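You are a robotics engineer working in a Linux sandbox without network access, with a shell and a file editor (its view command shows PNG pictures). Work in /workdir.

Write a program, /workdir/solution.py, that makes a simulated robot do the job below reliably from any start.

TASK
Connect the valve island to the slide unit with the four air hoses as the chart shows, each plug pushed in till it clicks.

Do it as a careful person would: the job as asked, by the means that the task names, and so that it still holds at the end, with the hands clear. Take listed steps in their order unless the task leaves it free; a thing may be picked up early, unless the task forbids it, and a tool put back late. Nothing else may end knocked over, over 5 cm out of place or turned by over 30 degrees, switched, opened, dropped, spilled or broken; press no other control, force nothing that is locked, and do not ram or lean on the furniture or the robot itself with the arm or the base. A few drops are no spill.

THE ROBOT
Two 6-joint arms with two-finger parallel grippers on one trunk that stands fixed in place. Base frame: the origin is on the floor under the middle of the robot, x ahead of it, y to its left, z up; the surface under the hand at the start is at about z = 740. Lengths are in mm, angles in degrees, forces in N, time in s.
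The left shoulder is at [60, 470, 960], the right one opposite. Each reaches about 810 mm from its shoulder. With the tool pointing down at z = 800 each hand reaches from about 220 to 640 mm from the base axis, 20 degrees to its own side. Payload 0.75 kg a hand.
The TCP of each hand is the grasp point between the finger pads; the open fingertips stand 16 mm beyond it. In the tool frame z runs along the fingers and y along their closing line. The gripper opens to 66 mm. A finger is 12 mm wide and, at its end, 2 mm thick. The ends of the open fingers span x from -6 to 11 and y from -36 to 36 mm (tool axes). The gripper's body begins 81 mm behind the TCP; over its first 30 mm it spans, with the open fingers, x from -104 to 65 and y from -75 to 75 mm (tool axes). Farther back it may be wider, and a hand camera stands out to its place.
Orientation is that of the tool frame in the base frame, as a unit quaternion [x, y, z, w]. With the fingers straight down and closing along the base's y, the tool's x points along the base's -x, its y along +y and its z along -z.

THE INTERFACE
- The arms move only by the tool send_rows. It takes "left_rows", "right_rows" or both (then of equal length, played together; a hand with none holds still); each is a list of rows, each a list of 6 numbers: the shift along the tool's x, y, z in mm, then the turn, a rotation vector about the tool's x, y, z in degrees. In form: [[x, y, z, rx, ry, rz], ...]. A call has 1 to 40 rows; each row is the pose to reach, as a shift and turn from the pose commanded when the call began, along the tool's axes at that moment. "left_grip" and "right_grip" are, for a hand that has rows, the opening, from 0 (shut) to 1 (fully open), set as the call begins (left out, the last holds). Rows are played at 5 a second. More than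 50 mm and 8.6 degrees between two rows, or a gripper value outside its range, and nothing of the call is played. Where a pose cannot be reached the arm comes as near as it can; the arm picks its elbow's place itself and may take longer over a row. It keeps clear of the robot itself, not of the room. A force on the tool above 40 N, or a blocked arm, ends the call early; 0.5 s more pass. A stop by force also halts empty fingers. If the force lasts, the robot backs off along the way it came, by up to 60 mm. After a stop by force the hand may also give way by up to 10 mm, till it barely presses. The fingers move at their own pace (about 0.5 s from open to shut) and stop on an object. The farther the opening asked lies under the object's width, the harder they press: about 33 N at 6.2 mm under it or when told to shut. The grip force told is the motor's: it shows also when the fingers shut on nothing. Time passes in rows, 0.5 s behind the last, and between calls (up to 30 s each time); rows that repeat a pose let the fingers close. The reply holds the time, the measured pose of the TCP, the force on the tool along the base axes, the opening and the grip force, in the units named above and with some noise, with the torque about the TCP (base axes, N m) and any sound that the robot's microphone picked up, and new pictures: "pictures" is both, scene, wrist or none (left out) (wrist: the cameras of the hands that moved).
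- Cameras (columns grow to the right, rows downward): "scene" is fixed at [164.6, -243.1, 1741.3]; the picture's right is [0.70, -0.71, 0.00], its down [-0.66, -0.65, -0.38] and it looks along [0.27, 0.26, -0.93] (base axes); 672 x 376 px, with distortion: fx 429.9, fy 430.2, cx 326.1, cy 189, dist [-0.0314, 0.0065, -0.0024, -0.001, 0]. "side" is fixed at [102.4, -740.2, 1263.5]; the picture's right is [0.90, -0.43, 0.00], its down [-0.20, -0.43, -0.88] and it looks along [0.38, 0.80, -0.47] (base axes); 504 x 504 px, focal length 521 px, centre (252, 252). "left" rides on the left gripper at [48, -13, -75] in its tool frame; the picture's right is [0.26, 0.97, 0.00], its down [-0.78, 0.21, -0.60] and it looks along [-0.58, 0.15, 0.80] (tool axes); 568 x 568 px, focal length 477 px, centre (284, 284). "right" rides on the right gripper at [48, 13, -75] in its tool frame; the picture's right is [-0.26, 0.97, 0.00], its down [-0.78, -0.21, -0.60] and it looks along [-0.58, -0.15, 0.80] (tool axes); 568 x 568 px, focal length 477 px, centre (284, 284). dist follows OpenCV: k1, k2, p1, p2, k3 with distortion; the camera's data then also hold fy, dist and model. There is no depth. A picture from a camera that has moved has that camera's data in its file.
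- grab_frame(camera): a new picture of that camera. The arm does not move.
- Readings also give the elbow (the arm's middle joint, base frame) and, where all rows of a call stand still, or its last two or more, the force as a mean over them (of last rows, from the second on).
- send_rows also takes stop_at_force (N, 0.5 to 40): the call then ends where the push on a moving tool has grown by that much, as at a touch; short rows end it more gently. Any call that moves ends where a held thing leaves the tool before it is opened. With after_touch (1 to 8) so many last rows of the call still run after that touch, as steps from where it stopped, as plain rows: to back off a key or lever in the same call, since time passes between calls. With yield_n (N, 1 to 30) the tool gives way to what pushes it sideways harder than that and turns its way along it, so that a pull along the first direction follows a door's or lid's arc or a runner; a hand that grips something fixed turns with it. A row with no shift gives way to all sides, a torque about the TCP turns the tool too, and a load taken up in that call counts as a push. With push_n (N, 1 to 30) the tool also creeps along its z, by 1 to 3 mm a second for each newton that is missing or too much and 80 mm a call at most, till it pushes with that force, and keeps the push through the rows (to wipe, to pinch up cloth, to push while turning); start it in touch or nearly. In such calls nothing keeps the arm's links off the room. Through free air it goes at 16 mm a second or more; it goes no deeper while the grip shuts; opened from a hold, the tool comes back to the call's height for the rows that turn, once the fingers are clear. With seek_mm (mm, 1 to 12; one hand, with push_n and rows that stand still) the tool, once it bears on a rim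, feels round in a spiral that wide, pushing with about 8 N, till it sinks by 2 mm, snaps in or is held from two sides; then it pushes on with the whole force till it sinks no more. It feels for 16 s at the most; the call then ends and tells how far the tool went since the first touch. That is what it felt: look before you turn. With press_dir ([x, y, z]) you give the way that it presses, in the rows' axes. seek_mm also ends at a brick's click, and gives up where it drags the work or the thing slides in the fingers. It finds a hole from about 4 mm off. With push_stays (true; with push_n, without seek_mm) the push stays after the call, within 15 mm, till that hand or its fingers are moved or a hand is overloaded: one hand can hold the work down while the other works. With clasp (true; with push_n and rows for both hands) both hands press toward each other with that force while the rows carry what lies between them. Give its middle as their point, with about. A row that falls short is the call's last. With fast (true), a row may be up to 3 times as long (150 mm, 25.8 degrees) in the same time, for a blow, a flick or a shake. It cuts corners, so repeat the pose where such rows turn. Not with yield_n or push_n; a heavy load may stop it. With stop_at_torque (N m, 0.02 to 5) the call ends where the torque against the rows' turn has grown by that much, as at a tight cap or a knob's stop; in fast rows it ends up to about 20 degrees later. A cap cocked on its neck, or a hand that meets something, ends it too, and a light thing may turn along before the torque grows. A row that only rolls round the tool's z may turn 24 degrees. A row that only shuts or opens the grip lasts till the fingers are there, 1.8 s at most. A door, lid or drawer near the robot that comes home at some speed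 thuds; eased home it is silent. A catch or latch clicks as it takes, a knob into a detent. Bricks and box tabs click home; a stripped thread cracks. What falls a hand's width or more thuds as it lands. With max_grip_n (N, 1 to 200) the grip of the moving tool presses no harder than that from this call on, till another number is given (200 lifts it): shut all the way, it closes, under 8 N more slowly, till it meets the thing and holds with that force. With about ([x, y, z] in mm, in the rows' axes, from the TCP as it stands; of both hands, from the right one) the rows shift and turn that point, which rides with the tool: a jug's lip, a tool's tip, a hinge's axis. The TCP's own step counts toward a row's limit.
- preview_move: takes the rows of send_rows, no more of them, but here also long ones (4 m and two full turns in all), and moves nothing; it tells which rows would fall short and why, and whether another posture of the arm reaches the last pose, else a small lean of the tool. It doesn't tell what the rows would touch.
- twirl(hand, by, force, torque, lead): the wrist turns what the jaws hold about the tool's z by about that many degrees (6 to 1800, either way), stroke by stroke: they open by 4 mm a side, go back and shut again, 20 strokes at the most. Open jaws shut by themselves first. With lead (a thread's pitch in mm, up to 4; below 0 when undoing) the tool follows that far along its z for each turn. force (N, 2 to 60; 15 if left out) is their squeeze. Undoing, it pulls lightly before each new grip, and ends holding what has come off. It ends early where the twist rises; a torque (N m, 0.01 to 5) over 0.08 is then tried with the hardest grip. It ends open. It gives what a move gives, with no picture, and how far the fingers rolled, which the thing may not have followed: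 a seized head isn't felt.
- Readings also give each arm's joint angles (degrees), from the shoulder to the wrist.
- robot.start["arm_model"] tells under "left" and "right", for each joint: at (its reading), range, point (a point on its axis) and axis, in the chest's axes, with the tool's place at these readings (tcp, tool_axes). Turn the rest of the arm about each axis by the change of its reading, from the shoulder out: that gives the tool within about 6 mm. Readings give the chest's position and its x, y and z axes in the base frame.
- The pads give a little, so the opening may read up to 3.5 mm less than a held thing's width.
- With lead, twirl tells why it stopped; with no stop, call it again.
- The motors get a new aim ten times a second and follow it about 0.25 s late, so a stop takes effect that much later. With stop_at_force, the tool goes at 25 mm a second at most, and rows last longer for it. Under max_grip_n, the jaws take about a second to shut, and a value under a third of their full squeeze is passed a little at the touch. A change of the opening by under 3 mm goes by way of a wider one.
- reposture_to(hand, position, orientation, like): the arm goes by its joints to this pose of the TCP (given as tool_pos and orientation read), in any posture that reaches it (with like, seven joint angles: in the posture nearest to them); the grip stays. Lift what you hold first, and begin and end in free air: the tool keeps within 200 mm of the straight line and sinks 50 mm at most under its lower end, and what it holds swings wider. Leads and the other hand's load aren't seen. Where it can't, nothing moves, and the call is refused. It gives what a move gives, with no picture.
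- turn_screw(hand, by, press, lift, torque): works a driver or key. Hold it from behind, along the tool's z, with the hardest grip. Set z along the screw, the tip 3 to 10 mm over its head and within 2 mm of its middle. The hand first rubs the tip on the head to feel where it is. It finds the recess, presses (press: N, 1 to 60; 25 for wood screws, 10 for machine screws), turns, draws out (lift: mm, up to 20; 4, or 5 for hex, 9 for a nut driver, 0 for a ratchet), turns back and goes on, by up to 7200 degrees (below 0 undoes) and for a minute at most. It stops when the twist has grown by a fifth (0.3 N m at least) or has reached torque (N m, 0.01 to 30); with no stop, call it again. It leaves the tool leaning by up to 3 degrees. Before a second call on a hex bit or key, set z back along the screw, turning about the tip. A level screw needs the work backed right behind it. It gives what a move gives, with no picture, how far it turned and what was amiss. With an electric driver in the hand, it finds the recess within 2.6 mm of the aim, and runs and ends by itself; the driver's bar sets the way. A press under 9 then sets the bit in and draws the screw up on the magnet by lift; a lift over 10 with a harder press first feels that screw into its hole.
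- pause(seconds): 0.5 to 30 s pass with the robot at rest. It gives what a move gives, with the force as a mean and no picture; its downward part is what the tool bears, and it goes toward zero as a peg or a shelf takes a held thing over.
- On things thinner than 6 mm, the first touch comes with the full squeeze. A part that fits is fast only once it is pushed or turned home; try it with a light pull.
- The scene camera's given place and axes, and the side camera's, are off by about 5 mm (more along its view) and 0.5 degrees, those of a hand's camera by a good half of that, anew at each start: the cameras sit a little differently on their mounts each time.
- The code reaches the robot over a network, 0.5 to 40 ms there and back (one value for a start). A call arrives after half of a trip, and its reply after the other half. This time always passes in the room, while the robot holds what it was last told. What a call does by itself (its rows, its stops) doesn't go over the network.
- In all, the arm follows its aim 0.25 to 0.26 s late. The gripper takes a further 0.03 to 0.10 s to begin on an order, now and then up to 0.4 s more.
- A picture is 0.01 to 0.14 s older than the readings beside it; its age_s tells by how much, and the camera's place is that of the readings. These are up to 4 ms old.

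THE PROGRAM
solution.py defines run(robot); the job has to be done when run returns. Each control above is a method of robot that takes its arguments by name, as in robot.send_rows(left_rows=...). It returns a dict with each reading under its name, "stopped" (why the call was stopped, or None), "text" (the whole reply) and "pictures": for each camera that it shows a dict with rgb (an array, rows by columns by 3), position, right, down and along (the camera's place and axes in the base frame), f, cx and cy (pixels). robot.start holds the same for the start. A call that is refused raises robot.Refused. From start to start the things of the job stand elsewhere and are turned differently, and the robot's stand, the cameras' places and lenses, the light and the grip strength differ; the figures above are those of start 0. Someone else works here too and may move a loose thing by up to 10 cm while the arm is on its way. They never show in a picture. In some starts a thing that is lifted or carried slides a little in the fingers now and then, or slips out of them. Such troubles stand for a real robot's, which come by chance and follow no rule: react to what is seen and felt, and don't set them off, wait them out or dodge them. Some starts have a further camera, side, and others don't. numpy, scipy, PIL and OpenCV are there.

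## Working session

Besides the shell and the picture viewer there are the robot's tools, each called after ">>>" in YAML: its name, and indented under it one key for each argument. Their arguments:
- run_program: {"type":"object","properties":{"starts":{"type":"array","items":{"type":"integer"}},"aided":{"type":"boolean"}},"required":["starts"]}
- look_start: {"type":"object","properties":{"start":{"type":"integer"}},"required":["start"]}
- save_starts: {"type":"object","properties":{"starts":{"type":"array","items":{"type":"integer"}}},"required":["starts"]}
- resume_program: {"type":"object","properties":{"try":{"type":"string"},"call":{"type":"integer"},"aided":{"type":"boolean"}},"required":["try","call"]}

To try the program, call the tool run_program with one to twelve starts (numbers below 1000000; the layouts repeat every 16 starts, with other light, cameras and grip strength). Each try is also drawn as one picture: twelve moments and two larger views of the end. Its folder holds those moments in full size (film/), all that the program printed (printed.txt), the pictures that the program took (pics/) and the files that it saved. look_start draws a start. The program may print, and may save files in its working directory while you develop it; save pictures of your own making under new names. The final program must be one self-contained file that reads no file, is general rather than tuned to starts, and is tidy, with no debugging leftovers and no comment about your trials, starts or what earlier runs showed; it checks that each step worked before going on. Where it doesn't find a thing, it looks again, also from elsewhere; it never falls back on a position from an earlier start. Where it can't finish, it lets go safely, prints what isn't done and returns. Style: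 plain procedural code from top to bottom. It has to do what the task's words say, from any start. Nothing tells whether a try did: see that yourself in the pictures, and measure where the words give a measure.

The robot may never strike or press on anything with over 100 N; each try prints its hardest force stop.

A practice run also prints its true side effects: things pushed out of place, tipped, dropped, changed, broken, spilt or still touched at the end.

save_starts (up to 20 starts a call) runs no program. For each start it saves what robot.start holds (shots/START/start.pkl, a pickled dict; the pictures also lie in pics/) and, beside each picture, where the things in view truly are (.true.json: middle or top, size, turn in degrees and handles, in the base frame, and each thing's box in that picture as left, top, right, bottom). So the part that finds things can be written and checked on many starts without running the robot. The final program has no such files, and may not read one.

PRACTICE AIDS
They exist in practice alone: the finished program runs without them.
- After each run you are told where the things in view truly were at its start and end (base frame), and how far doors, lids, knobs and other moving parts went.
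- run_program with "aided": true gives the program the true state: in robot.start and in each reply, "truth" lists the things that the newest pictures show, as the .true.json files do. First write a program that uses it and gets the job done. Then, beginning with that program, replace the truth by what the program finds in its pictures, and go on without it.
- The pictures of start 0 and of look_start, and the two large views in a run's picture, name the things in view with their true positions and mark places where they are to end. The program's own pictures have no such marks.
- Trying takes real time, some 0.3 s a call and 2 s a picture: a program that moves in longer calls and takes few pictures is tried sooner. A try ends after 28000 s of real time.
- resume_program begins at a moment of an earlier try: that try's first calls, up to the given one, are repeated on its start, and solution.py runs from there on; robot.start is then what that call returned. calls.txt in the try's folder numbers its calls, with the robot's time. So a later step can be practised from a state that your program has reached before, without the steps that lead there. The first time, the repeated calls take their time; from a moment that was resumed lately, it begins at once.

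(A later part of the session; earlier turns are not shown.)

```bash
cd /workdir && cat src/h_seat.py src/i_run.py dev.py full.py summ.py off.py; ls runs/019_start74 runs/019_start75 | head -80
```

```text
# ---------------------------------------------------------------- plugging in

STEM_LENGTH = STEM_TIP - HEX_HALF
# Where a hole may lie from where it is seen (to the left, up), and how near the stem must come to slide in.
HOLE_OFFSETS = np.stack(np.meshgrid(*[np.arange(-5, 5.01, 0.25)] * 2, indexing="ij"), -1)
CAPTURE = 1.2


def port_axes(port):
    return facing(port_yaw(port))


def see_hole(view, port):
    """Where the port's hole is, as seen between the fingers; None if it does not show."""
    centre, forward, eye = all_ports()[port], along(port_yaw(port)), view["pose"][0]
    for pixel, _ in find_rings(view):
        ray = on_level(view, pixel, centre[2])[0] - eye
        hit = eye + ray * ((centre - eye) @ forward) / (ray @ forward)
        if np.linalg.norm(hit - centre) < 5:
            return hit
    return None


def stem_pose(job, offset):
    """Tool pose with the stem's tip at an offset (in, left, up) from the hole."""
    place = job["hole"] + port_axes(job["port"]) @ (np.asarray(offset) - [STEM_TIP, 0, 0])
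    return pose_for(job["hold"], place, port_yaw(job["port"]), job["roll"])


def stem_offset(job):
    p, R = true_pose(job["hand"])
    return (p + R @ (job["hold"][0] + STEM_TIP * job["hold"][1][:, 0]) - job["hole"]) @ port_axes(job["port"])


def take_aim(job, offset):
    """Brings the stem before the port and looks at the hold; False if the plug is lost or held too badly."""
    hand = job["hand"]
    if not (travel(hand, *stem_pose(job, offset), 130, picture=True, laden=True) and holding(hand)):
        return False
    job["view"] = snapshot(hand)
    hold = see_hold(job["view"], job["hold"])
    if not hold:
        return False
    job["hold"] = hold
    merit, job["roll"] = seat_plan(hand, job["port"], hold)
    return merit > 0


def try_hole(job, aim):
    """Feels gently for the hole at one spot. Returns whether the stem seems to go in, and where it met the port."""
    hand = job["hand"]
    for standoff in (5.0, 2.5, 2.5, 2.5):
        move(hand, *stem_pose(job, np.r_[-standoff, aim]), 25)
        if standoff < 3 and np.linalg.norm(stem_offset(job)[1:] - aim) < 0.45:
            break
    trail = [stem_offset(job)]
    for depth in (2.0, 5.0):
        move(hand, *stem_pose(job, np.r_[depth, aim]), 20, push=np.zeros(3))
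        trail.append(stem_offset(job))
    P(' peck',aim,*trail,np.array(state['reply'][hand+'_contact_force']))
    return holding(hand) and trail[2][0] > min(3.0, trail[1][0] + 0.7), (trail[0][1:] + trail[1][1:]) / 2


def push_home(job):
    """Pushes the stem in harder and harder till it clicks, then lets the arm slacken. True if it clicked."""
    hand, forward, heard = job["hand"], along(port_yaw(job["port"])), len(state["heard"])
    line = stem_offset(job)[1:]
    for force in (3, 6, 9, 12, 15, 18, 21, 24):
        clicked = "snap" in str(state["heard"][heard:])
        goal = np.r_[min(stem_offset(job)[0] + 2.5, STEM_LENGTH + 6), line]
        moved = move(hand, *stem_pose(job, goal), 20, push=force * forward)
        P(' push',force,stem_offset(job),np.array(state['reply'][hand+'_contact_force']),width_of(hand))
        if clicked or not moved or (force > 3 and stem_offset(job)[0] < 4.5):
            break
    move(hand, *stem_pose(job, np.r_[stem_offset(job)[0] - 0.3, line]), 20, push=np.zeros(3))
    P(' relaxed',stem_offset(job),np.array(state['reply'][hand+'_contact_force']))
    return "snap" in str(state["heard"][heard:])


def plug_in(job):
    """Carries the held plug to its port and seats it. If that fails, the plug is left clear of the port."""
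    hand, port = job["hand"], job["port"]
    merit, job["roll"] = seat_plan(hand, port, job["hold"])
    job["hole"] = all_ports()[port]
    if merit < 0 or not take_aim(job, (-50, 0, 15)):
        return False
    belief = 1 / (1 + ((HOLE_OFFSETS / [1.0, 1.3]) ** 2).sum(-1) / 4) ** 3
    for attempt in range(12):
        aim = HOLE_OFFSETS.reshape(-1, 2)[gaussian_filter(belief, 3).argmax()]
        if not take_aim(job, (-9, *aim) if attempt % 3 else (-22, -1.5 * SIDE[hand], -8)):
            break
        hole = None if attempt % 3 else see_hole(job["view"], port)
        P(' hole',port,None if hole is None else hole-all_ports()[port],'roll',job['roll'])
        job["hole"] = job["hole"] if hole is None else hole
        went_in, met = try_hole(job, aim)
        if went_in and push_home(job):
            P('SEATED',port,hand,'attempt',attempt,'met',met)
            return True
        belief *= 1 - 0.85 / (1 + (np.linalg.norm(HOLE_OFFSETS - met, axis=-1) / CAPTURE) ** 6)
        move(hand, *stem_pose(job, np.r_[-6, stem_offset(job)[1:]]), 25)
    move(hand, *stem_pose(job, (-40, 0, 10)), 60)
    return False


# ---------------------------------------------------------------- checking the seated plugs

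def seated_plug(view, port):
    """The pose of the plug in a port and the gap before its hexagon, as a view shows them; None if it does not."""
    axes = port_axes(port)
    guesses = [(all_ports()[port] - (HEX_HALF + gap) * axes[:, 0], axes @ turn([spin, 0, 0])) for gap in (0, 5, 10) for spin in (0, 30)]
    fits = [fit_plug(view, state["plugged"][port], *guess, (3.0, 1.0, 0.4, 10.0, 1.5, 2.0)) for guess in guesses]
    place, _, quality = max(fits, key=lambda fit: fit[2])
    gap = (all_ports()[port] - place) @ axes[:, 0] - HEX_HALF
    P(' seen',view['name'],port,'gap',gap,quality)
    return dict(place=place, axes=axes, gap=gap) if quality > 0.55 else None


def is_empty(view, port):
    """Whether a view shows the port's open hole."""
    return see_hole(view, port) is not None


def reseat(port, plug):
    """Grips a plug that stands in its port but not deep enough, and pushes it home."""
    holds = [(hand, (np.array([0, 0, HOLD_DEPTH - 2]), attitude(0, tilt).T)) for hand in HANDS for tilt in SEATING_GRASPS[0]]
    hand, hold = max(holds, key=lambda way: seat_plan(way[0], port, way[1])[0])
    merit, roll = seat_plan(hand, port, hold)
    p, R = pose_for(hold, plug["place"], port_yaw(port), roll)
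    park(other(hand))
    if merit > 0 and travel(hand, p - 45 * R[:, 2], R, opening=22):
        if move(hand, p, R, 50) and grip(hand, 0) and holding(hand):
            p, R = true_pose(hand)
            hold = (plug["place"] - p) @ R, R.T @ plug["axes"]
            P('RESEAT',port,push_home(dict(hand=hand, port=port, hold=hold, roll=roll, hole=all_ports()[port])))
        let_go(hand)


def check_ports():
    """Looks at every seated plug; pushes home those that stand out and strikes those that are gone. True if all is well."""
    faults, doubts = {}, {port: [] for port in state["plugged"]}
    for hand, ports in zip(HANDS, (range(4), range(4, 8))):
        for yaw, tilt, roll in ((0, 0, 0), (-25, 5, -15), (0, 22, 0), (-40, 15, -10)):
            todo = [port for port in ports if port in doubts]
            attitudes = [(SIDE[hand] * (yaw - swing), tilt + swing / 2, SIDE[hand] * (roll - swing / 2)) for swing in (0, 10, 20, 30)]
            view = todo and look_at(hand, all_ports()[todo].mean(0), 230, attitudes)
            for port in todo if view else []:
                plug = seated_plug(view, port)
                if plug and plug["gap"] < 2:
                    del doubts[port]
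                elif plug or is_empty(view, port):
                    faults[port] = plug
    faults = {port: plug for port, plug in faults.items() if port in doubts}
    P('CHECK',doubts,faults)
    for port, plug in faults.items():
        if plug:
            reseat(port, plug)
        else:
            del state["plugged"][port]
    return not faults


# ---------------------------------------------------------------- the job

def ports_of(colour):
    return [4 * side + LABELS[side].index(label) for side, label in enumerate(CHART[colour])]


def open_ends():
    """Colour and port of each hose end that is still to be seated, the inner hoses first."""
    ends = [(colour, port) for colour in reversed(CHART) for port in ports_of(colour)]
    return [end for end in ends if end[1] not in state["plugged"]]


def next_end(tries):
    """The end to do next. A loose plug that others would get in the way of goes before these."""
    ends = open_ends()
    plugs = {end: last_seen(*end) for end in ends}
    shadows = np.array([[a != b and plugs[b] is not None and shadow(a[1], plugs[b]["place"]) for b in ends] for a in ends], int)
    costs = np.arange(len(ends)) + 10 * (shadows.sum(1) - shadows.sum(0)) + [100 * (tries[port] // 4) for _, port in ends]
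    return ends[costs.argmin()]


def connect_end(colour, port):
    """One go at getting a hose's loose plug into this port. False if no such plug is to be found."""
    plug = locate(colour, port)
    if not plug:
        return False
    ports = [end[1] for end in open_ends() if end[0] == colour]
    port = ports[0] if plug["place"][1] > all_ports()[:, 1].mean() else ports[-1]
    direct = plan_pick(plug, port)
    plan = direct or plan_pick(plug)
    P('PLAN',colour,port,bool(direct),plan)
    hold = plan and pick(plug, plan)
    if not hold:
        return True
    job = dict(hand=plan["hand"], port=port, hold=hold)
    if direct and plug_in(job):
        let_go(plan["hand"])
        state["plugged"][port] = colour
        forget(plug)
    else:
        put_down(plan["hand"], plug, job["hold"], port)
    return True


def connect_all():
    tries = np.zeros(8, int)
    for _ in range(4):
        while any(tries[port] < 12 for _, port in open_ends()):
            colour, port = next_end(tries)
            checkpoint('%s%d_%d'%(colour,port,_N['call']))
            tries[port] += 1 if connect_end(colour, port) else 6
        if check_ports():
            return True
    return False


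def run(robot):
    set_up(robot)
    if survey_units():
        P(state['params'][36:],np.std(ring_misses(state['params'])))
        scan_bench()
        connect_all()
    for hand in HANDS:
        park(hand)
    for colour, port in open_ends():
        print(f"Not done: the {colour} hose is not plugged into {LABELS[port // 4][port % 4]}.")
    P('END',state['plugged'])

# ======== development harness
import pickle as _pk, time as _time, os as _os
np.set_printoptions(suppress=True,linewidth=220,precision=2)
_F=open('out.txt','w'); _os.makedirs('snap',exist_ok=True)
_N={'call':0,'snap':0}; _MOVES=[]
def P(*a):
    a=[str(x).replace('np.float64','').replace('array','').replace('np.int64','') if isinstance(x,(list,dict,tuple)) else x for x in a]
    print('[%d %.0fs]'%(_N['call'],state.get('reply',{}).get('t',0)),*[round(float(x),2) if isinstance(x,(float,np.floating)) else x for x in a],file=_F,flush=True)
class _Rob:
    def __init__(s,r): s.r=r; s.start=r.start; s.Refused=r.Refused
    def __getattr__(s,n):
        def f(**k):
            out=getattr(s.r,n)(**k); _N['call']+=1
            if out.get('stopped'): P('STOPPED',out['stopped'])
            odd=[l for l in out['text'].split('\n') if not any(l.startswith(p) for p in ('t:','left_','right_','chest','stops so far','left joints allow','right joints allow','truth'))]
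            if odd: P('TEXT',odd)
            if out.get('truth'): _N['truth']=out['truth']
            return out
        return f
_snapshot=snapshot
def snapshot(hand):
    v=_snapshot(hand); _N['snap']+=1; v['name']='%04d_%s'%(_N['call'],hand[0])
    cv2.imwrite('snap/%s.png'%v['name'],np.clip(v['image']-4,0,255).astype(np.uint8)[...,::-1])
    _pk.dump(dict(hand=hand,q=v['q'],pose=v['pose'],params=state['params'].copy(),truth=_N.get('truth'),opening=state['reply'][hand+'_width'],plugged=dict(state['plugged'])),open('snap/%s.pkl'%v['name'],'wb'))
    return v
_learn=learn_friction
def learn_friction(hand,start,goal,side):
    _MOVES.append((hand,start,goal,side.copy(),arms[hand]['q'],arms[hand]['sent'],gravity_load(hand,goal),np.linalg.norm(true_pose(hand,goal)[0]-true_pose(hand)[0]),np.r_[state['reply'][hand+'_contact_force'],state['reply'][hand+'_wrist_torque']]))
    _learn(hand,start,goal,side)
def _dump():
    _pk.dump(dict(arms=arms,state={k:v for k,v in state.items() if k not in ('robot','reply')},moves=_MOVES),open('end.pkl','wb'))
def _wrap(fn):
    def run(robot):
        try: fn(_Rob(robot))
        finally: _dump()
    return run
def truth_plugs(colour):
    return [np.array(t['centre']) for t in _N['truth'] if t['name']==colour+' plug']
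def checkpoint(name):
    P('CHECKPOINT',name,_N['call'])
    _pk.dump(dict(arms=arms,state={k:v for k,v in state.items() if k not in ('robot','reply')},call=_N['call']),open('cp_%s.pkl'%name,'wb'))
def restore(robot,path):
    d=_pk.load(open(path,'rb')); arms.update(d['arms']); [a.setdefault('adrift',False) for a in arms.values()]; state.update(d['state']); state['robot']=robot; _N['call']=d['call']; take_reply(robot.start)
    if 'truth' in robot.start: _N['truth']=robot.start['truth']
def report():
    P(state['params'][:18]);P(state['params'][18:36]);P(state['params'][36:]);P([(v['hand'][0],len(v['ports'])) for v in state['views']],np.std(ring_misses(state['params'])))
def rd(h):
    r=state['reply']; return 'p',true_pose(h)[0],'F',np.array(r[h+'_contact_force']),'T',np.array(r[h+'_wrist_torque']),'w',r[h+'_width'],'g',r[h+'_grip_force']
run=_wrap(run)
import sys,re,glob
for run in sorted(glob.glob('runs/%s_*'%sys.argv[1])):
    L=open(run+'/out.txt').read().split('\n'); o=[]
    for l in L:
        c=re.match(r'\[(\d+)',l); c=c.group(1) if c else ''
        if m:=re.search(r"PLAN (\w+) (\d) (\w+) (.*)",l):
            p=eval(m.group(4)); o.append('\n  @%s %s%s '%(c,m.group(1)[0],m.group(2))+('NOPLAN' if not p else '%s t%d r%d%s%s'%(p['hand'][0],p['tilt'],p['roll'],' tw' if p['twist'] else '','' if m.group(3)=='True' else ' RELOC')))
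        elif m:=re.search(r'SEATED \d \w+ attempt (\d+)',l): o.append('OK%s'%m.group(1))
        elif m:=re.search(r'gripped (\S+)',l):
            if not 11<float(m.group(1))<15.2: o.append('W'+m.group(1))
        elif m:=re.search(r'hover .* (\S+)$',l):
            if float(m.group(1))<0.4: o.append('HOVERFAIL')
        elif m:=re.search(r'score (\S+)',l):
            if float(m.group(1))<17: o.append('S'+m.group(1))
        elif 'locate' in l and l.endswith('[]'): o.append('?')
        elif 'put down' in l: o.append('PUT')
        elif 'STOPPED' in l: o.append('STOP@%s(%s)'%(c,l.split('):')[-1][:40]))
        elif 'no touch' in l or 'no way' in l or 'RESEAT' in l or 'DRAG' in l: o.append(l)
        elif 'heard' in l and 'snap' not in l: o.append('@'+c+l.split('heard')[1][:24])
        elif 'CHECK ' in l: o.append('\n  '+l[:150])
        elif 'END' in l: o.append('\n  END@%s %d'%(c,l.count(':')))
    t=' '.join(o).split('\n')
    t=[x for x in t if '-v' in sys.argv or not re.match(r'\s*@\d+ \w\d \w t\d+ r-?\d+ OK0\s*$',x)]
    print(run[5:],' |'.join(x.strip() for x in t))
import pickle,numpy as np,cv2,glob,os
from core import *
import core
from mont import mont
np.set_printoptions(suppress=True,linewidth=200,precision=2)
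def load(run,name='end.pkl'):
    d=pickle.load(open(f'runs/{run}/{name}','rb')); arms.update(d['arms']); state.update(d['state']); return d
def view(path):
    path=path.rsplit('.',1)[0]
    v=pickle.load(open(path+'.pkl','rb')); v.setdefault('opening',v.get('width',66)); v['image']=cv2.imread(path+'.png')[...,::-1].astype(np.float32)+4; return v
def img(v,s=1,gain=1):
    im=np.clip((v['image']-4)*gain,0,255).astype(np.uint8)[...,::-1].copy()
    return cv2.resize(im,None,fx=s,fy=s,interpolation=cv2.INTER_CUBIC) if s!=1 else im
def draw_plug(v,place,axes,s=4,half=90,gain=1.2,text=''):
    c=project(v,place).astype(int); x0,y0=np.clip(c-half,0,568-2*half)
    im=cv2.resize(img(v,1,gain)[y0:y0+2*half,x0:x0+2*half],None,fx=s,fy=s,interpolation=cv2.INTER_CUBIC)
    f=lambda p:tuple(np.round((p-[x0,y0]+0.5)*s).astype(int))
    if 'debug' in v:
        for p,n,o,u,g in zip(*v['debug']):
            cv2.circle(im,f(p),1,(255,255,255),-1)
            if u: cv2.circle(im,f(p+o*n),2,(255,0,255) if g else (0,0,255),1)
    t=np.linspace(0,6.3,30)
    for x,r in ((STEM_TIP,2.4),(STEM_TIP-1,3)):
        for p in project(v,place+np.c_[np.full(30,x),r*np.cos(t),r*np.sin(t)]@axes.T): cv2.circle(im,f(p),1,(255,255,0),-1)
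    cv2.putText(im,text,(3,16),0,0.55,(0,255,255),1)
    return im
def eul(R): return Rotation.from_matrix(R).as_euler('ZYX',degrees=True)
runs/019_start74:
calls.txt
cp_blue0_177.pkl
cp_blue0_191.pkl
cp_blue7_218.pkl
cp_blue7_232.pkl
cp_green3_59.pkl
cp_green5_86.pkl
cp_red2_109.pkl
cp_red4_146.pkl
cp_yellow1_170.pkl
cp_yellow1_174.pkl
cp_yellow1_175.pkl
cp_yellow1_176.pkl
cp_yellow1_257.pkl
cp_yellow1_259.pkl
cp_yellow1_260.pkl
cp_yellow1_261.pkl
cp_yellow1_262.pkl
cp_yellow1_263.pkl
cp_yellow1_264.pkl
cp_yellow1_265.pkl
cp_yellow6_34.pkl
end.pkl
film.png
out.txt
printed.txt
snap
solution.py

runs/019_start75:
calls.txt
cp_blue0_200.pkl
cp_blue0_201.pkl
cp_blue0_202.pkl
cp_blue0_203.pkl
cp_blue0_229.pkl
cp_blue0_231.pkl
cp_blue0_232.pkl
cp_blue0_233.pkl
cp_blue0_234.pkl
cp_blue0_235.pkl
cp_blue0_236.pkl
cp_blue0_237.pkl
cp_blue7_204.pkl
cp_green3_72.pkl
cp_green5_125.pkl
cp_red2_149.pkl
cp_red4_33.pkl
cp_red4_47.pkl
cp_yellow1_175.pkl
cp_yellow6_99.pkl
end.pkl
film.png
out.txt
printed.txt
snap
solution.py
```

```bash
cd /workdir && cat runs/019_start74/printed.txt | head -60; grep -E "locate|PLAN|SEATED|put down|CHECKPOINT" runs/019_start74/out.txt | cut -c1-220 | head -60; ls runs/019_start74/snap | head -100 | tr '\n' ' '; nproc
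```

```text
Not done: the yellow hose is not plugged into 1B.
[34 137s] CHECKPOINT yellow6_34 34
[35 140s] locate yellow [ 354.16 -371.37  747.53] 0035_r [(([ 354.09, -371.4 ,  747.55]), -96, (1.0))]
[35 140s] PLAN yellow 6 True {'hand': 'right', 'tilt': 25, 'twist': 0, 'roll': 0, 'opening': 21.0, 'merit': (4.5940213367940395)}
[57 193s] SEATED 6 right attempt 0 met [-0.02 -0.02]
[59 197s] CHECKPOINT green3_59 59
[61 204s] locate green [297.16 103.2  747.54] 0061_l [(([296.86, 102.96, 747.54]), 92, (1.0))]
[61 204s] PLAN green 3 True {'hand': 'right', 'tilt': 25, 'twist': 0, 'roll': 0, 'opening': 21.0, 'merit': (5.466666666666667)}
[84 258s] SEATED 3 right attempt 0 met [-0.14  0.1 ]
[86 262s] CHECKPOINT green5_86 86
[87 266s] locate green [ 311.79 -485.25  747.53] 0087_r [(([ 314.97, -529.43,  747.54]), -79, (1.0))]
[87 266s] PLAN green 5 True {'hand': 'right', 'tilt': 25, 'twist': 0, 'roll': -10, 'opening': 21.0, 'merit': (4.2178847927663385)}
[107 312s] SEATED 5 right attempt 0 met [-0.13  0.  ]
[109 316s] CHECKPOINT red2_109 109
[111 323s] locate red [386.07  65.19 747.56] 0111_l [(([386.11,  65.4 , 747.57]), 97, (0.97))]
[111 323s] PLAN red 2 True {'hand': 'right', 'tilt': 30, 'twist': 0, 'roll': 0, 'opening': 21.0, 'merit': (5.28031616850807)}
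[144 397s] SEATED 2 right attempt 1 met [-0.99 -0.01]
[146 401s] CHECKPOINT red4_146 146
[147 406s] locate red [ 470.8  -517.71  747.58] 0147_r [(([ 474.81, -552.2 ,  747.54]), -91, (1.0))]
[147 406s] PLAN red 4 True {'hand': 'right', 'tilt': 25, 'twist': 0, 'roll': 0, 'opening': 21.0, 'merit': (5.070145305232009)}
[168 454s] SEATED 4 right attempt 0 met [-0.11 -0.34]
[170 458s] CHECKPOINT yellow1_170 170
[172 465s] locate yellow [413.88 176.57 747.56] 0172_l []
[173 467s] locate yellow [362.27 202.22 741.07] 0173_l []
[174 470s] locate yellow [362.27  82.22 741.07] 0174_l [(([523.17,  11.47, 747.55]), 92, (0.98))]
[174 470s] PLAN yellow 1 False None
[174 470s] CHECKPOINT yellow1_174 174
[175 473s] locate yellow [523.17  11.47 747.55] 0175_l [(([522.44,  13.02, 747.54]), 92, (1.0))]
[175 473s] PLAN yellow 1 False None
[175 473s] CHECKPOINT yellow1_175 175
[176 476s] locate yellow [522.44  13.02 747.54] 0176_l [(([522.43,  12.79, 747.53]), 92, (1.0))]
[176 476s] PLAN yellow 1 False None
[176 476s] CHECKPOINT yellow1_176 176
[177 478s] locate yellow [522.43  12.79 747.53] 0177_l [(([522.  ,  13.16, 747.53]), 92, (0.98))]
[177 478s] PLAN yellow 1 False None
[177 478s] CHECKPOINT blue0_177 177
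[178 481s] locate blue [506.42  22.3  747.55] 0178_l [(([506.39,  22.01, 747.54]), 96, (0.95))]
[178 481s] PLAN blue 0 False {'hand': 'right', 'tilt': 10, 'twist': 0, 'roll': -40, 'opening': 18.0, 'merit': (0.3047399434833612)}
[187 505s] put down [422.27  12.27 747.57] 97.25 1
[191 515s] CHECKPOINT blue0_191 191
[193 524s] locate blue [422.67  11.71 747.57] 0193_l [(([422.14,  45.32, 747.57]), 108, (1.0))]
[193 524s] PLAN blue 0 True {'hand': 'right', 'tilt': 25, 'twist': 0, 'roll': -10, 'opening': 21.0, 'merit': (4.5667094632003264)}
[216 580s] SEATED 0 right attempt 0 met [ 0.19 -0.16]
[218 584s] CHECKPOINT blue7_218 218
[219 588s] locate blue [ 512.7  -428.8   747.55] 0219_r [(([ 523.58, -452.56,  747.53]), -63, (1.0))]
[219 588s] PLAN blue 7 False {'hand': 'right', 'tilt': -10, 'twist': 0, 'roll': 35, 'opening': 18.0, 'merit': 0.050000000000000044}
[228 609s] put down [ 422.27 -472.7   747.57] -62.89 1
[232 619s] CHECKPOINT blue7_232 232
[233 623s] locate blue [ 421.98 -472.51  747.57] 0233_r [(([ 421.96, -472.47,  747.55]), -63, (1.0))]
[233 623s] PLAN blue 7 True {'hand': 'right', 'tilt': 25, 'twist': 0, 'roll': 0, 'opening': 21.0, 'merit': (4.966666666666667)}
[255 674s] SEATED 7 right attempt 0 met [ 0.32 -0.44]
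[257 679s] CHECKPOINT yellow1_257 257
[259 686s] locate yellow [522.85  12.85 747.56] 0259_l [(([522.48,  13.31, 747.53]), 85, (0.84))]
[259 686s] PLAN yellow 1 False None
[259 686s] CHECKPOINT yellow1_259 259
[260 689s] locate yellow [522.48  13.31 747.53] 0260_l [(([522.37,  13.98, 747.53]), 85, (0.84))]
[260 689s] PLAN yellow 1 False None
[260 689s] CHECKPOINT yellow1_260 260
[261 691s] locate yellow [522.37  13.98 747.53] 0261_l [(([522.03,  13.77, 747.53]), 85, (0.86))]
[261 691s] PLAN yellow 1 False None
[261 691s] CHECKPOINT yellow1_261 261
0004_l.pkl 0004_l.png 0005_l.pkl 0005_l.png 0006_l.pkl 0006_l.png 0007_l.pkl 0007_l.png 0008_l.pkl 0008_l.png 0009_l.pkl 0009_l.png 0010_l.pkl 0010_l.png 0011_l.pkl 0011_l.png 0012_l.pkl 0012_l.png 0014_r.pkl 0014_r.png 0015_r.pkl 0015_r.png 0016_r.pkl 0016_r.png 0017_r.pkl 0017_r.png 0018_r.pkl 0018_r.png 0019_r.pkl 0019_r.png 0020_r.pkl 0020_r.png 0021_r.pkl 0021_r.png 0022_r.pkl 0022_r.png 0023_r.pkl 0023_r.png 0025_l.pkl 0025_l.png 0026_l.pkl 0026_l.png 0027_l.pkl 0027_l.png 0028_l.pkl 0028_l.png 0029_l.pkl 0029_l.png 0030_l.pkl 0030_l.png 0032_r.pkl 0032_r.png 0033_r.pkl 0033_r.png 0034_r.pkl 0034_r.png 0035_r.pkl 0035_r.png 0036_r.pkl 0036_r.png 0037_r.pkl 0037_r.png 0042_r.pkl 0042_r.png 0045_r.pkl 0045_r.png 0046_r.pkl 0046_r.png 0061_l.pkl 0061_l.png 0063_r.pkl 0063_r.png 0064_r.pkl 0064_r.png 0069_r.pkl 0069_r.png 0071_r.pkl 0071_r.png 0072_r.pkl 0072_r.png 0087_r.pkl 0087_r.png 0088_r.pkl 0088_r.png 0089_r.pkl 0089_r.png 0094_r.pkl 0094_r.png 0096_r.pkl 0096_r.png 0097_r.pkl 0097_r.png 0111_l.pkl 0111_l.png 0113_r.pkl 0113_r.png 0114_r.pkl 0114_r.png 0120_r.pkl 0120_r.png 2
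```

View /workdir/runs/019_start74/film.png

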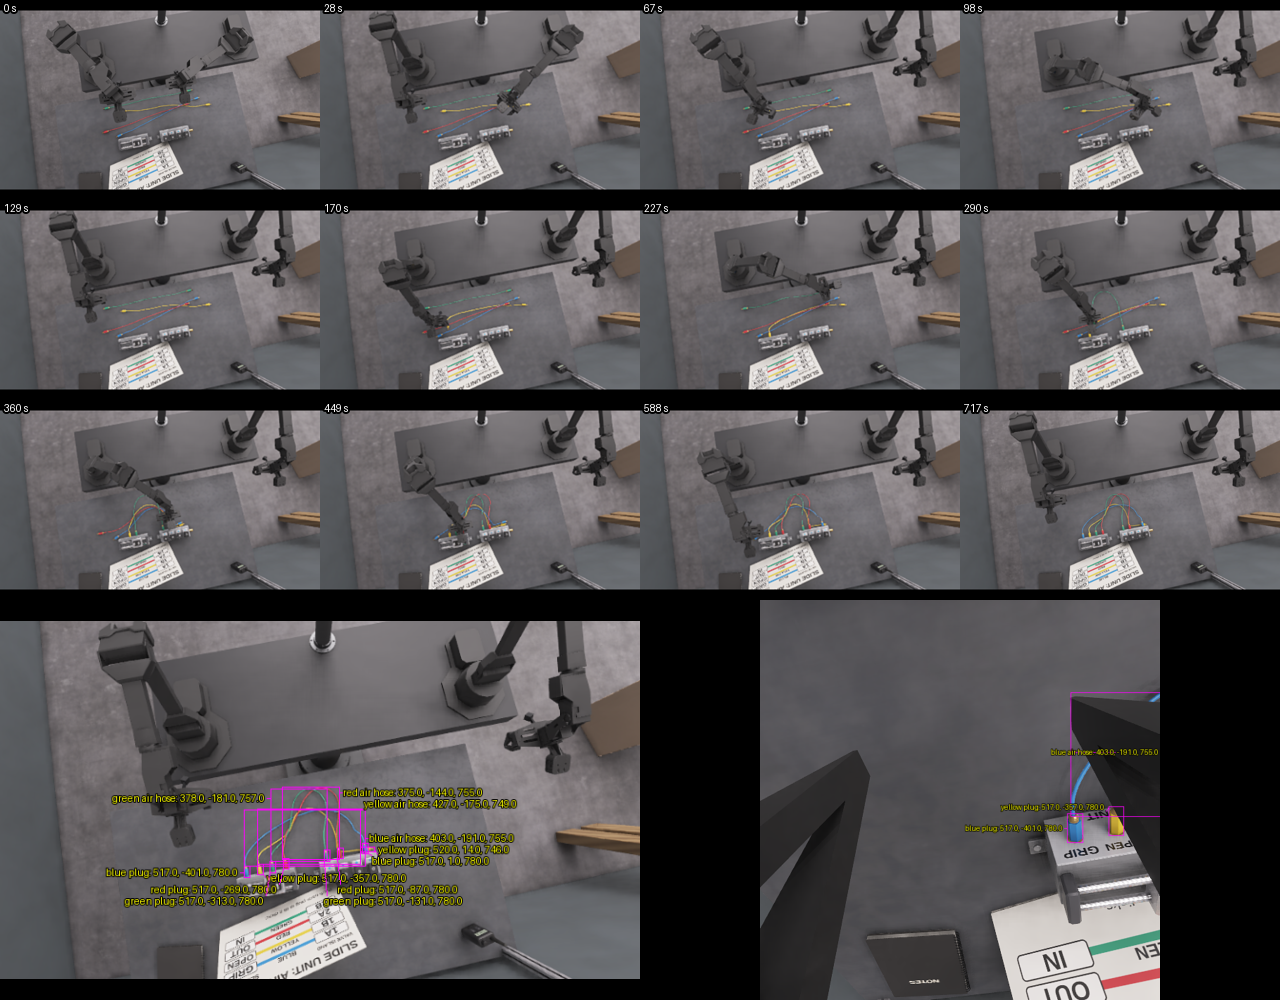

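```bash
cd /workdir && cat mont.py; python3 - <<'E'
import cv2,numpy as np
from mont import mont
def L(n): 
    im=cv2.imread(n); im=np.clip(im*1.3,0,255).astype(np.uint8); cv2.putText(im,n[-10:],(5,20),0,0.7,(0,255,255),2); return im
a=[L('runs/019_start74/snap/%s.png'%n) for n in ('0028_l','0029_l','0061_l','0111_l','0174_l','0259_l')]
cv2.imwrite('v/a.png',np.vstack([np.hstack(a[:3]),np.hstack(a[3:])]))
E
ls runs/019_start75/snap | grep png| tr '\n' ' '; grep -E "locate|PLAN|SEATED|put down" runs/019_start75/out.txt | cut -c1-220 | head -24
```

```text
import cv2, numpy as np, sys
def mont(ims, cols, out, scale=1):
    h=max(i.shape[0] for i in ims); w=max(i.shape[1] for i in ims)
    rows=(len(ims)+cols-1)//cols
    M=np.zeros((rows*h,cols*w,3),np.uint8)
    for k,i in enumerate(ims):
        M[(k//cols)*h:(k//cols)*h+i.shape[0],(k%cols)*w:(k%cols)*w+i.shape[1]]=i
    if scale!=1: M=cv2.resize(M,None,fx=scale,fy=scale,interpolation=cv2.INTER_AREA if scale<1 else cv2.INTER_CUBIC)
    cv2.imwrite(out,M)
if __name__=='__main__':
    out=sys.argv[1]; cols=int(sys.argv[2]); scale=float(sys.argv[3])
    ims=[]
    for f in sys.argv[4:]:
        i=cv2.imread(f); cv2.putText(i,f[-28:],(3,14),cv2.FONT_HERSHEY_SIMPLEX,0.45,(0,255,255),1); ims.append(i)
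    mont(ims,cols,out,scale)
0004_l.png 0005_l.png 0006_l.png 0007_l.png 0008_l.png 0009_l.png 0010_l.png 0011_l.png 0013_r.png 0014_r.png 0015_r.png 0016_r.png 0017_r.png 0018_r.png 0019_r.png 0020_r.png 0021_r.png 0022_r.png 0024_l.png 0025_l.png 0026_l.png 0027_l.png 0028_l.png 0029_l.png 0031_r.png 0032_r.png 0033_r.png 0034_r.png 0035_r.png 0036_r.png 0042_r.png 0048_r.png 0049_r.png 0050_r.png 0055_r.png 0057_r.png 0058_r.png 0074_l.png 0076_r.png 0077_r.png 0082_r.png 0084_r.png 0085_r.png 0100_r.png 0101_r.png 0102_r.png 0107_r.png 0109_r.png 0110_r.png 0126_r.png 0127_r.png 0128_r.png 0133_r.png 0135_r.png 0136_r.png 0151_l.png 0152_l.png 0153_l.png 0157_l.png 0159_l.png 0160_l.png 0176_l.png 0177_l.png 0178_l.png 0183_l.png 0185_l.png 0186_l.png 0201_l.png 0202_l.png 0203_l.png 0204_l.png 0206_r.png 0207_r.png 0208_r.png 0213_r.png 0216_r.png 0217_r.png 0231_l.png 0232_l.png 0233_l.png 0234_l.png 0235_l.png 0236_l.png 0237_l.png 0238_l.png 0239_l.png 0241_r.png [34 131s] locate red [ 545.26 -318.18  744.65] 0034_r [(([ 544.82, -317.89,  744.63]), -79, (1.0))]
[34 131s] PLAN red 4 False {'hand': 'right', 'tilt': 30, 'twist': 0, 'roll': 25, 'opening': 18.0, 'merit': (1.0318305854316763)}
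[43 153s] put down [ 463.28 -299.84  744.66] -78.97 1
[48 167s] locate red [ 462.77 -300.83  744.66] 0048_r [(([ 459.11, -304.56,  744.65]), -98, (1.0))]
[48 167s] PLAN red 4 True {'hand': 'right', 'tilt': 30, 'twist': 0, 'roll': 0, 'opening': 21.0, 'merit': (5.309855613925101)}
[70 217s] SEATED 4 right attempt 0 met [-0.23 -0.39]
[74 228s] locate green [445.61  56.48 744.65] 0074_l [(([445.55,  56.52, 744.62]), 87, (0.98))]
[74 228s] PLAN green 3 True {'hand': 'right', 'tilt': 35, 'twist': 0, 'roll': 0, 'opening': 21.0, 'merit': (4.841947274351456)}
[97 282s] SEATED 3 right attempt 0 met [0.35 0.37]
[100 290s] locate yellow [ 317.4  -370.74  744.68] 0100_r [(([ 316.95, -370.64,  744.65]), -99, (1.0))]
[100 290s] PLAN yellow 6 True {'hand': 'right', 'tilt': 25, 'twist': 0, 'roll': 0, 'opening': 21.0, 'merit': (4.823025045023267)}
[123 342s] SEATED 6 right attempt 0 met [-0.8  -0.53]
[126 349s] locate green [ 427.01 -533.82  744.64] 0126_r [(([ 426.37, -569.78,  744.63]), -94, (1.0))]
[126 349s] PLAN green 5 True {'hand': 'right', 'tilt': 25, 'twist': 0, 'roll': 0, 'opening': 21.0, 'merit': (5.159497318162192)}
[147 397s] SEATED 5 right attempt 0 met [-0.09 -0.11]
[151 407s] locate red [468.39 264.14 744.65] 0151_l [(([466.91, 312.15, 744.65]), 92, (1.0))]
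[151 407s] PLAN red 2 True {'hand': 'left', 'tilt': 35, 'twist': 0, 'roll': 0, 'opening': 21.0, 'merit': (3.928639574870398)}
[173 457s] SEATED 2 left attempt 0 met [0.25 0.54]
[176 464s] locate yellow [411.9  212.7  744.65] 0176_l [(([410.38, 203.54, 744.66]), 84, (1.0))]
[176 464s] PLAN yellow 1 True {'hand': 'left', 'tilt': 30, 'twist': 0, 'roll': 0, 'opening': 21.0, 'merit': (4.807260126214321)}
[198 513s] SEATED 1 left attempt 0 met [ 0.09 -0.36]
[201 520s] locate blue [500.01 102.72 744.67] 0201_l [(([548.66,  18.7 , 744.69]), 27, (0.9))]
[201 520s] PLAN blue 0 False None
[202 523s] locate blue [548.66  18.7  744.69] 0202_l [(([548.43,  18.8 , 744.65]), 27, (1.0))]
```

View /workdir/v/a.png

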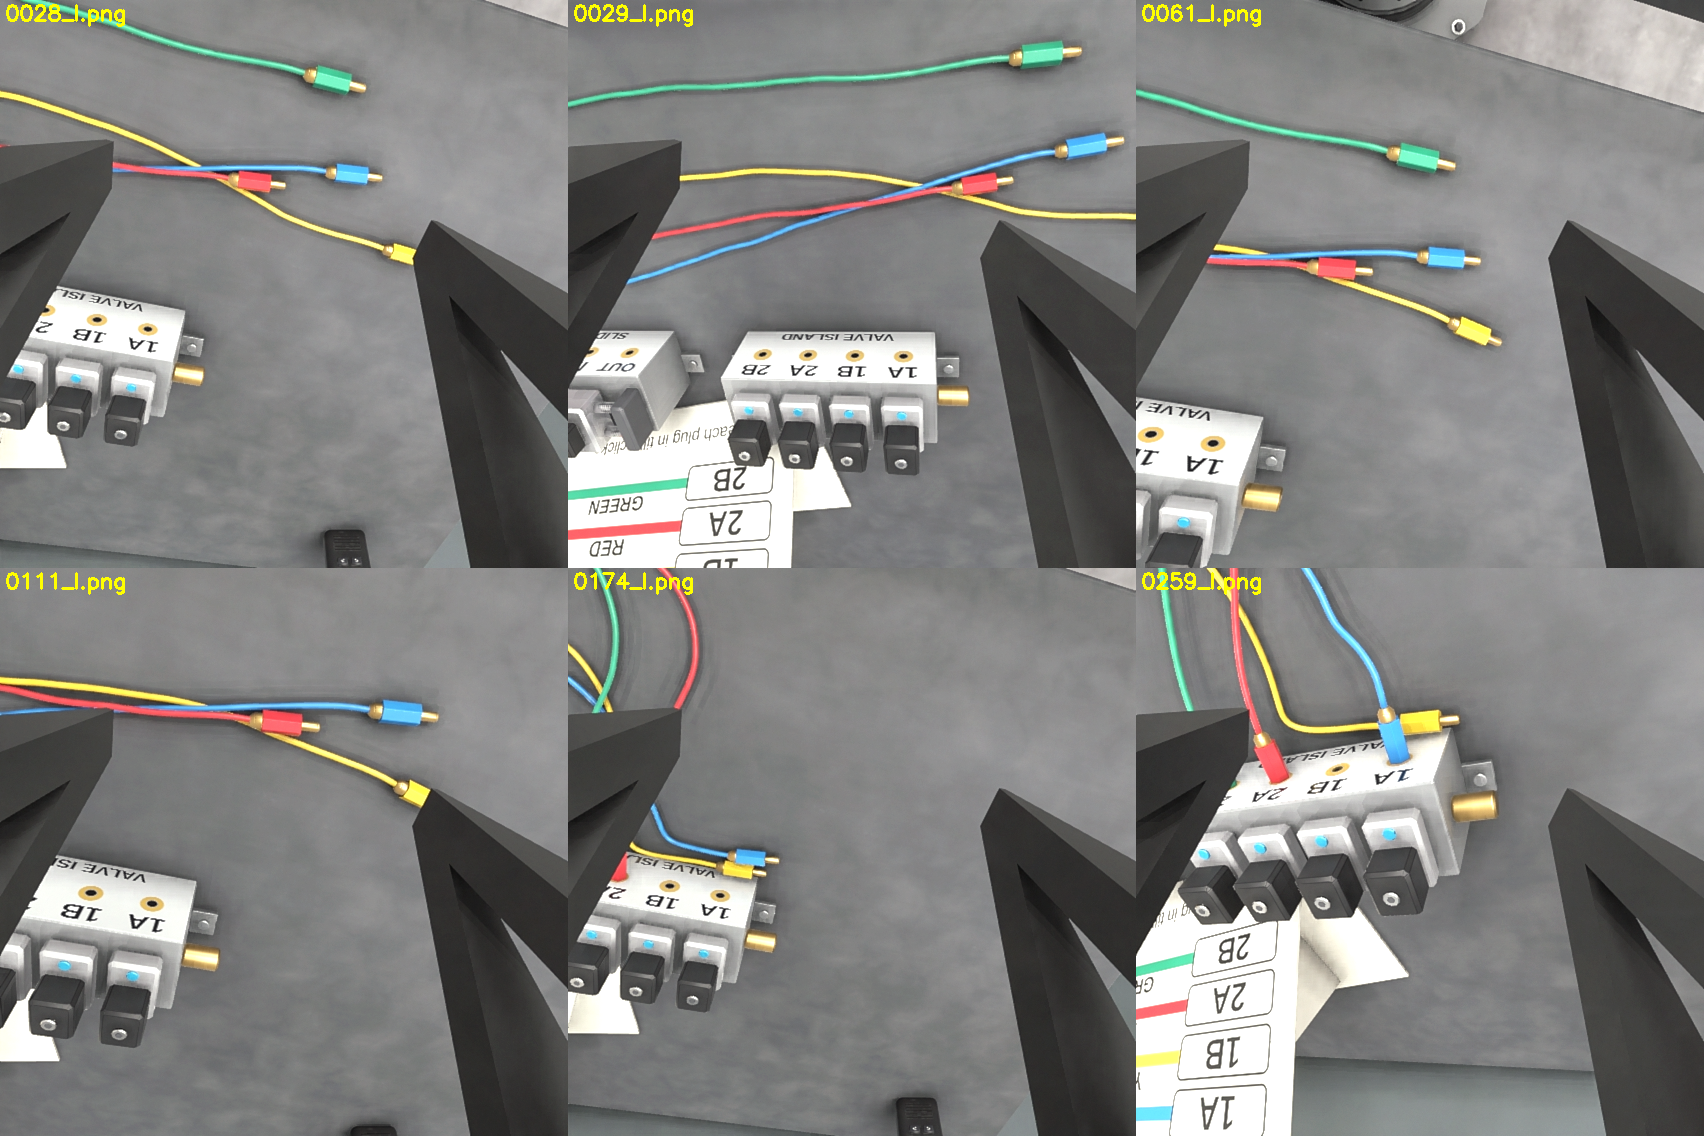

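```bash
cd /workdir && ls runs/019_start74/snap | grep -E "01[1-7].*png"| tr '\n' ' '; sed -n '/CHECKPOINT red2/,/CHECKPOINT red4/p' runs/019_start74/out.txt | cut -c1-200; python3 mont.py v/a.png 3 0.8 runs/019_start74/snap/01{14,20,22,23,47,57}*.png 2>&1 | tail -1
```

```text
0011_l.png 0012_l.png 0014_r.png 0015_r.png 0016_r.png 0017_r.png 0111_l.png 0113_r.png 0114_r.png 0120_r.png 0122_r.png 0123_r.png 0131_r.png 0147_r.png 0148_r.png 0149_r.png 0154_r.png 0157_r.png 0158_r.png 0172_l.png 0173_l.png 0174_l.png 0175_l.png 0176_l.png 0177_l.png 0178_l.png [109 316s] CHECKPOINT red2_109 109
[111 323s] locate red [386.07  65.19 747.56] 0111_l [(([386.11,  65.4 , 747.57]), 97, (0.97))]
[111 323s] PLAN red 2 True {'hand': 'right', 'tilt': 30, 'twist': 0, 'roll': 0, 'opening': 21.0, 'merit': (5.28031616850807)}
[113 332s] hover 0113_r [ 0.72 -1.07 -0.09] 6.41 [ 0.19 -1.01 -0.37] 0.84
[114 334s] hover 0114_r [ 0.16 -0.12 -0.06] 6.35 [-0.23 -0.31  0.05] 0.82
[118 342s]  down -3.5 3.44 6.3
[118 342s] landed [ 2.43  1.21 -0.06] height -0.12
[120 345s] gripped 13.6 [ 0.48  3.13 12.74]
[120 345s]  hold 0120_r [-2.16 -0.36 13.83] tilt 33.72 tip [-22.95  -0.86  27.71] w 13.6 change [ 2.84 -0.36  0.38  6.05  3.59 -1.14] score 23.39
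[122 354s]  hold 0122_r [-1.86 -0.39 13.6 ] tilt 33.43 tip [-22.73  -0.53  27.37] w 13.5 change [-0.38 -0.39  0.03  4.13 -0.3  -0.33] score 22.66
[123 357s]  hold 0123_r [-1.71 -0.37 13.37] tilt 33.63 tip [-22.53  -0.52  27.21] w 13.5 change [-0.25 -0.37  0.11  2.77  0.21 -0.36] score 22.75
[123 357s]  hole 2 [-0.    0.18  0.08] roll 0.0
[129 369s]  peck [0. 0.] [-2.89 -0.23 -1.18] [ 0.15  1.53 -0.68] [ 0.63  1.78 -1.18] [-10.7  -7.8   4.9]
[131 373s]  hold 0131_r [-1.55 -0.28 12.93] tilt 32.81 tip [-22.56  -0.57  26.48] w 13.5 change [-0.37 -0.28  0.27  4.02 -0.82 -0.68] score 24.39
[131 373s]  hole 2 None roll 0.0
[137 384s]  peck [-0.25  0.5 ] [-2.85 -1.71 -0.23] [ 1.33 -0.27  0.21] [ 3.96 -0.11  0.23] [-5.4 -4.6  4.2]
[138 386s]  push 3 [ 5.89 -0.    0.15] [-5.6 -3.3  3. ] 13.5
[139 388s]  push 6 [7.42 0.05 0.08] [-10.4  -4.1   2.8] 13.5
[140 390s]  push 9 [8.8  0.27 0.16] [-15.4  -4.9   3.2] 13.5
[141 392s]  push 12 [10.6   0.24  0.07] [-10.6   0.3  -1.6] 13.5
[142 392s] TEXT ['heard: snap']
[142 393s]  push 15 [12.72  0.14  0.11] [-15.4  -2.3  -1.4] 13.3
[143 395s]  push 18 [12.74  0.41 -0.17] [-24.5  -5.1   1.8] 13.3
[144 397s]  relaxed [12.32 -0.42  0.1 ] [ 2.7  3.1 -3.3]
[144 397s] SEATED 2 right attempt 1 met [-0.99 -0.01]
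[146 401s] CHECKPOINT red4_146 146
```

```bash
cd /workdir && python3 mont.py v/a.png 3 0.9 runs/019_start74/snap/01{13,14,20,22,23,31}_r.png; grep -E "locate|PLAN|SEATED|put down|hover|gripped" runs/019_start75/out.txt | cut -c1-160 | sed -n 12,40p;  python3 mont.py v/b.png 3 0.9 runs/019_start75/snap/{0028_l,0074_l,0151_l,0176_l,0185_l,0201_l}.png
```

```text
[70 217s] SEATED 4 right attempt 0 met [-0.23 -0.39]
[74 228s] locate green [445.61  56.48 744.65] 0074_l [(([445.55,  56.52, 744.62]), 87, (0.98))]
[74 228s] PLAN green 3 True {'hand': 'right', 'tilt': 35, 'twist': 0, 'roll': 0, 'opening': 21.0, 'merit': (4.841947274351456)}
[76 237s] hover 0076_r [ 0.39 -0.63  0.01] 6.46 [-0.14 -2.93  1.01] 0.87
[77 239s] hover 0077_r [-0.05 -0.02 -0.03] 6.43 [-0.45 -0.8   0.19] 0.92
[82 248s] gripped 13.4 [-0.07  0.24 13.36]
[97 282s] SEATED 3 right attempt 0 met [0.35 0.37]
[100 290s] locate yellow [ 317.4  -370.74  744.68] 0100_r [(([ 316.95, -370.64,  744.65]), -99, (1.0))]
[100 290s] PLAN yellow 6 True {'hand': 'right', 'tilt': 25, 'twist': 0, 'roll': 0, 'opening': 21.0, 'merit': (4.823025045023267)}
[101 296s] hover 0101_r [ 0.59 -0.21  0.02] 6.51 [-0.05 -0.25 -0.13] 1.0
[102 298s] hover 0102_r [0.13 0.12 0.05] 6.56 [ 0.    0.15 -0.07] 1.0
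[107 307s] gripped 13.5 [ 1.14  0.35 12.14]
[123 342s] SEATED 6 right attempt 0 met [-0.8  -0.53]
[126 349s] locate green [ 427.01 -533.82  744.64] 0126_r [(([ 426.37, -569.78,  744.63]), -94, (1.0))]
[126 349s] PLAN green 5 True {'hand': 'right', 'tilt': 25, 'twist': 0, 'roll': 0, 'opening': 21.0, 'merit': (5.159497318162192)}
[127 354s] hover 0127_r [ 0.71  0.5  -0.23] 6.24 [ 0.61 -2.75  0.09] 1.0
[128 356s] hover 0128_r [-0.22 -0.15 -0.06] 6.17 [ 0.01 -0.71 -0.12] 1.0
[133 365s] gripped 13.5 [-0.34 -0.42 12.84]
[147 397s] SEATED 5 right attempt 0 met [-0.09 -0.11]
[151 407s] locate red [468.39 264.14 744.65] 0151_l [(([466.91, 312.15, 744.65]), 92, (1.0))]
[151 407s] PLAN red 2 True {'hand': 'left', 'tilt': 35, 'twist': 0, 'roll': 0, 'opening': 21.0, 'merit': (3.928639574870398)}
[152 413s] hover 0152_l [ 0.07 -0.16 -0.1 ] 6.39 [-0.65 -0.84 -0.03] 0.97
[153 414s] hover 0153_l [-0.16 -0.   -0.01] 6.38 [ 0.02  0.13 -0.06] 0.95
[157 422s] gripped 13.5 [-0.29 -0.31 14.42]
[173 457s] SEATED 2 left attempt 0 met [0.25 0.54]
[176 464s] locate yellow [411.9  212.7  744.65] 0176_l [(([410.38, 203.54, 744.66]), 84, (1.0))]
[176 464s] PLAN yellow 1 True {'hand': 'left', 'tilt': 30, 'twist': 0, 'roll': 0, 'opening': 21.0, 'merit': (4.807260126214321)}
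[177 470s] hover 0177_l [-0.18 -0.28 -0.08] 6.42 [-0.27 -0.41  0.14] 1.0
[178 471s] hover 0178_l [ 0.03  0.05 -0.04] 6.38 [-0.26 -0.57  0.  ] 0.97
```

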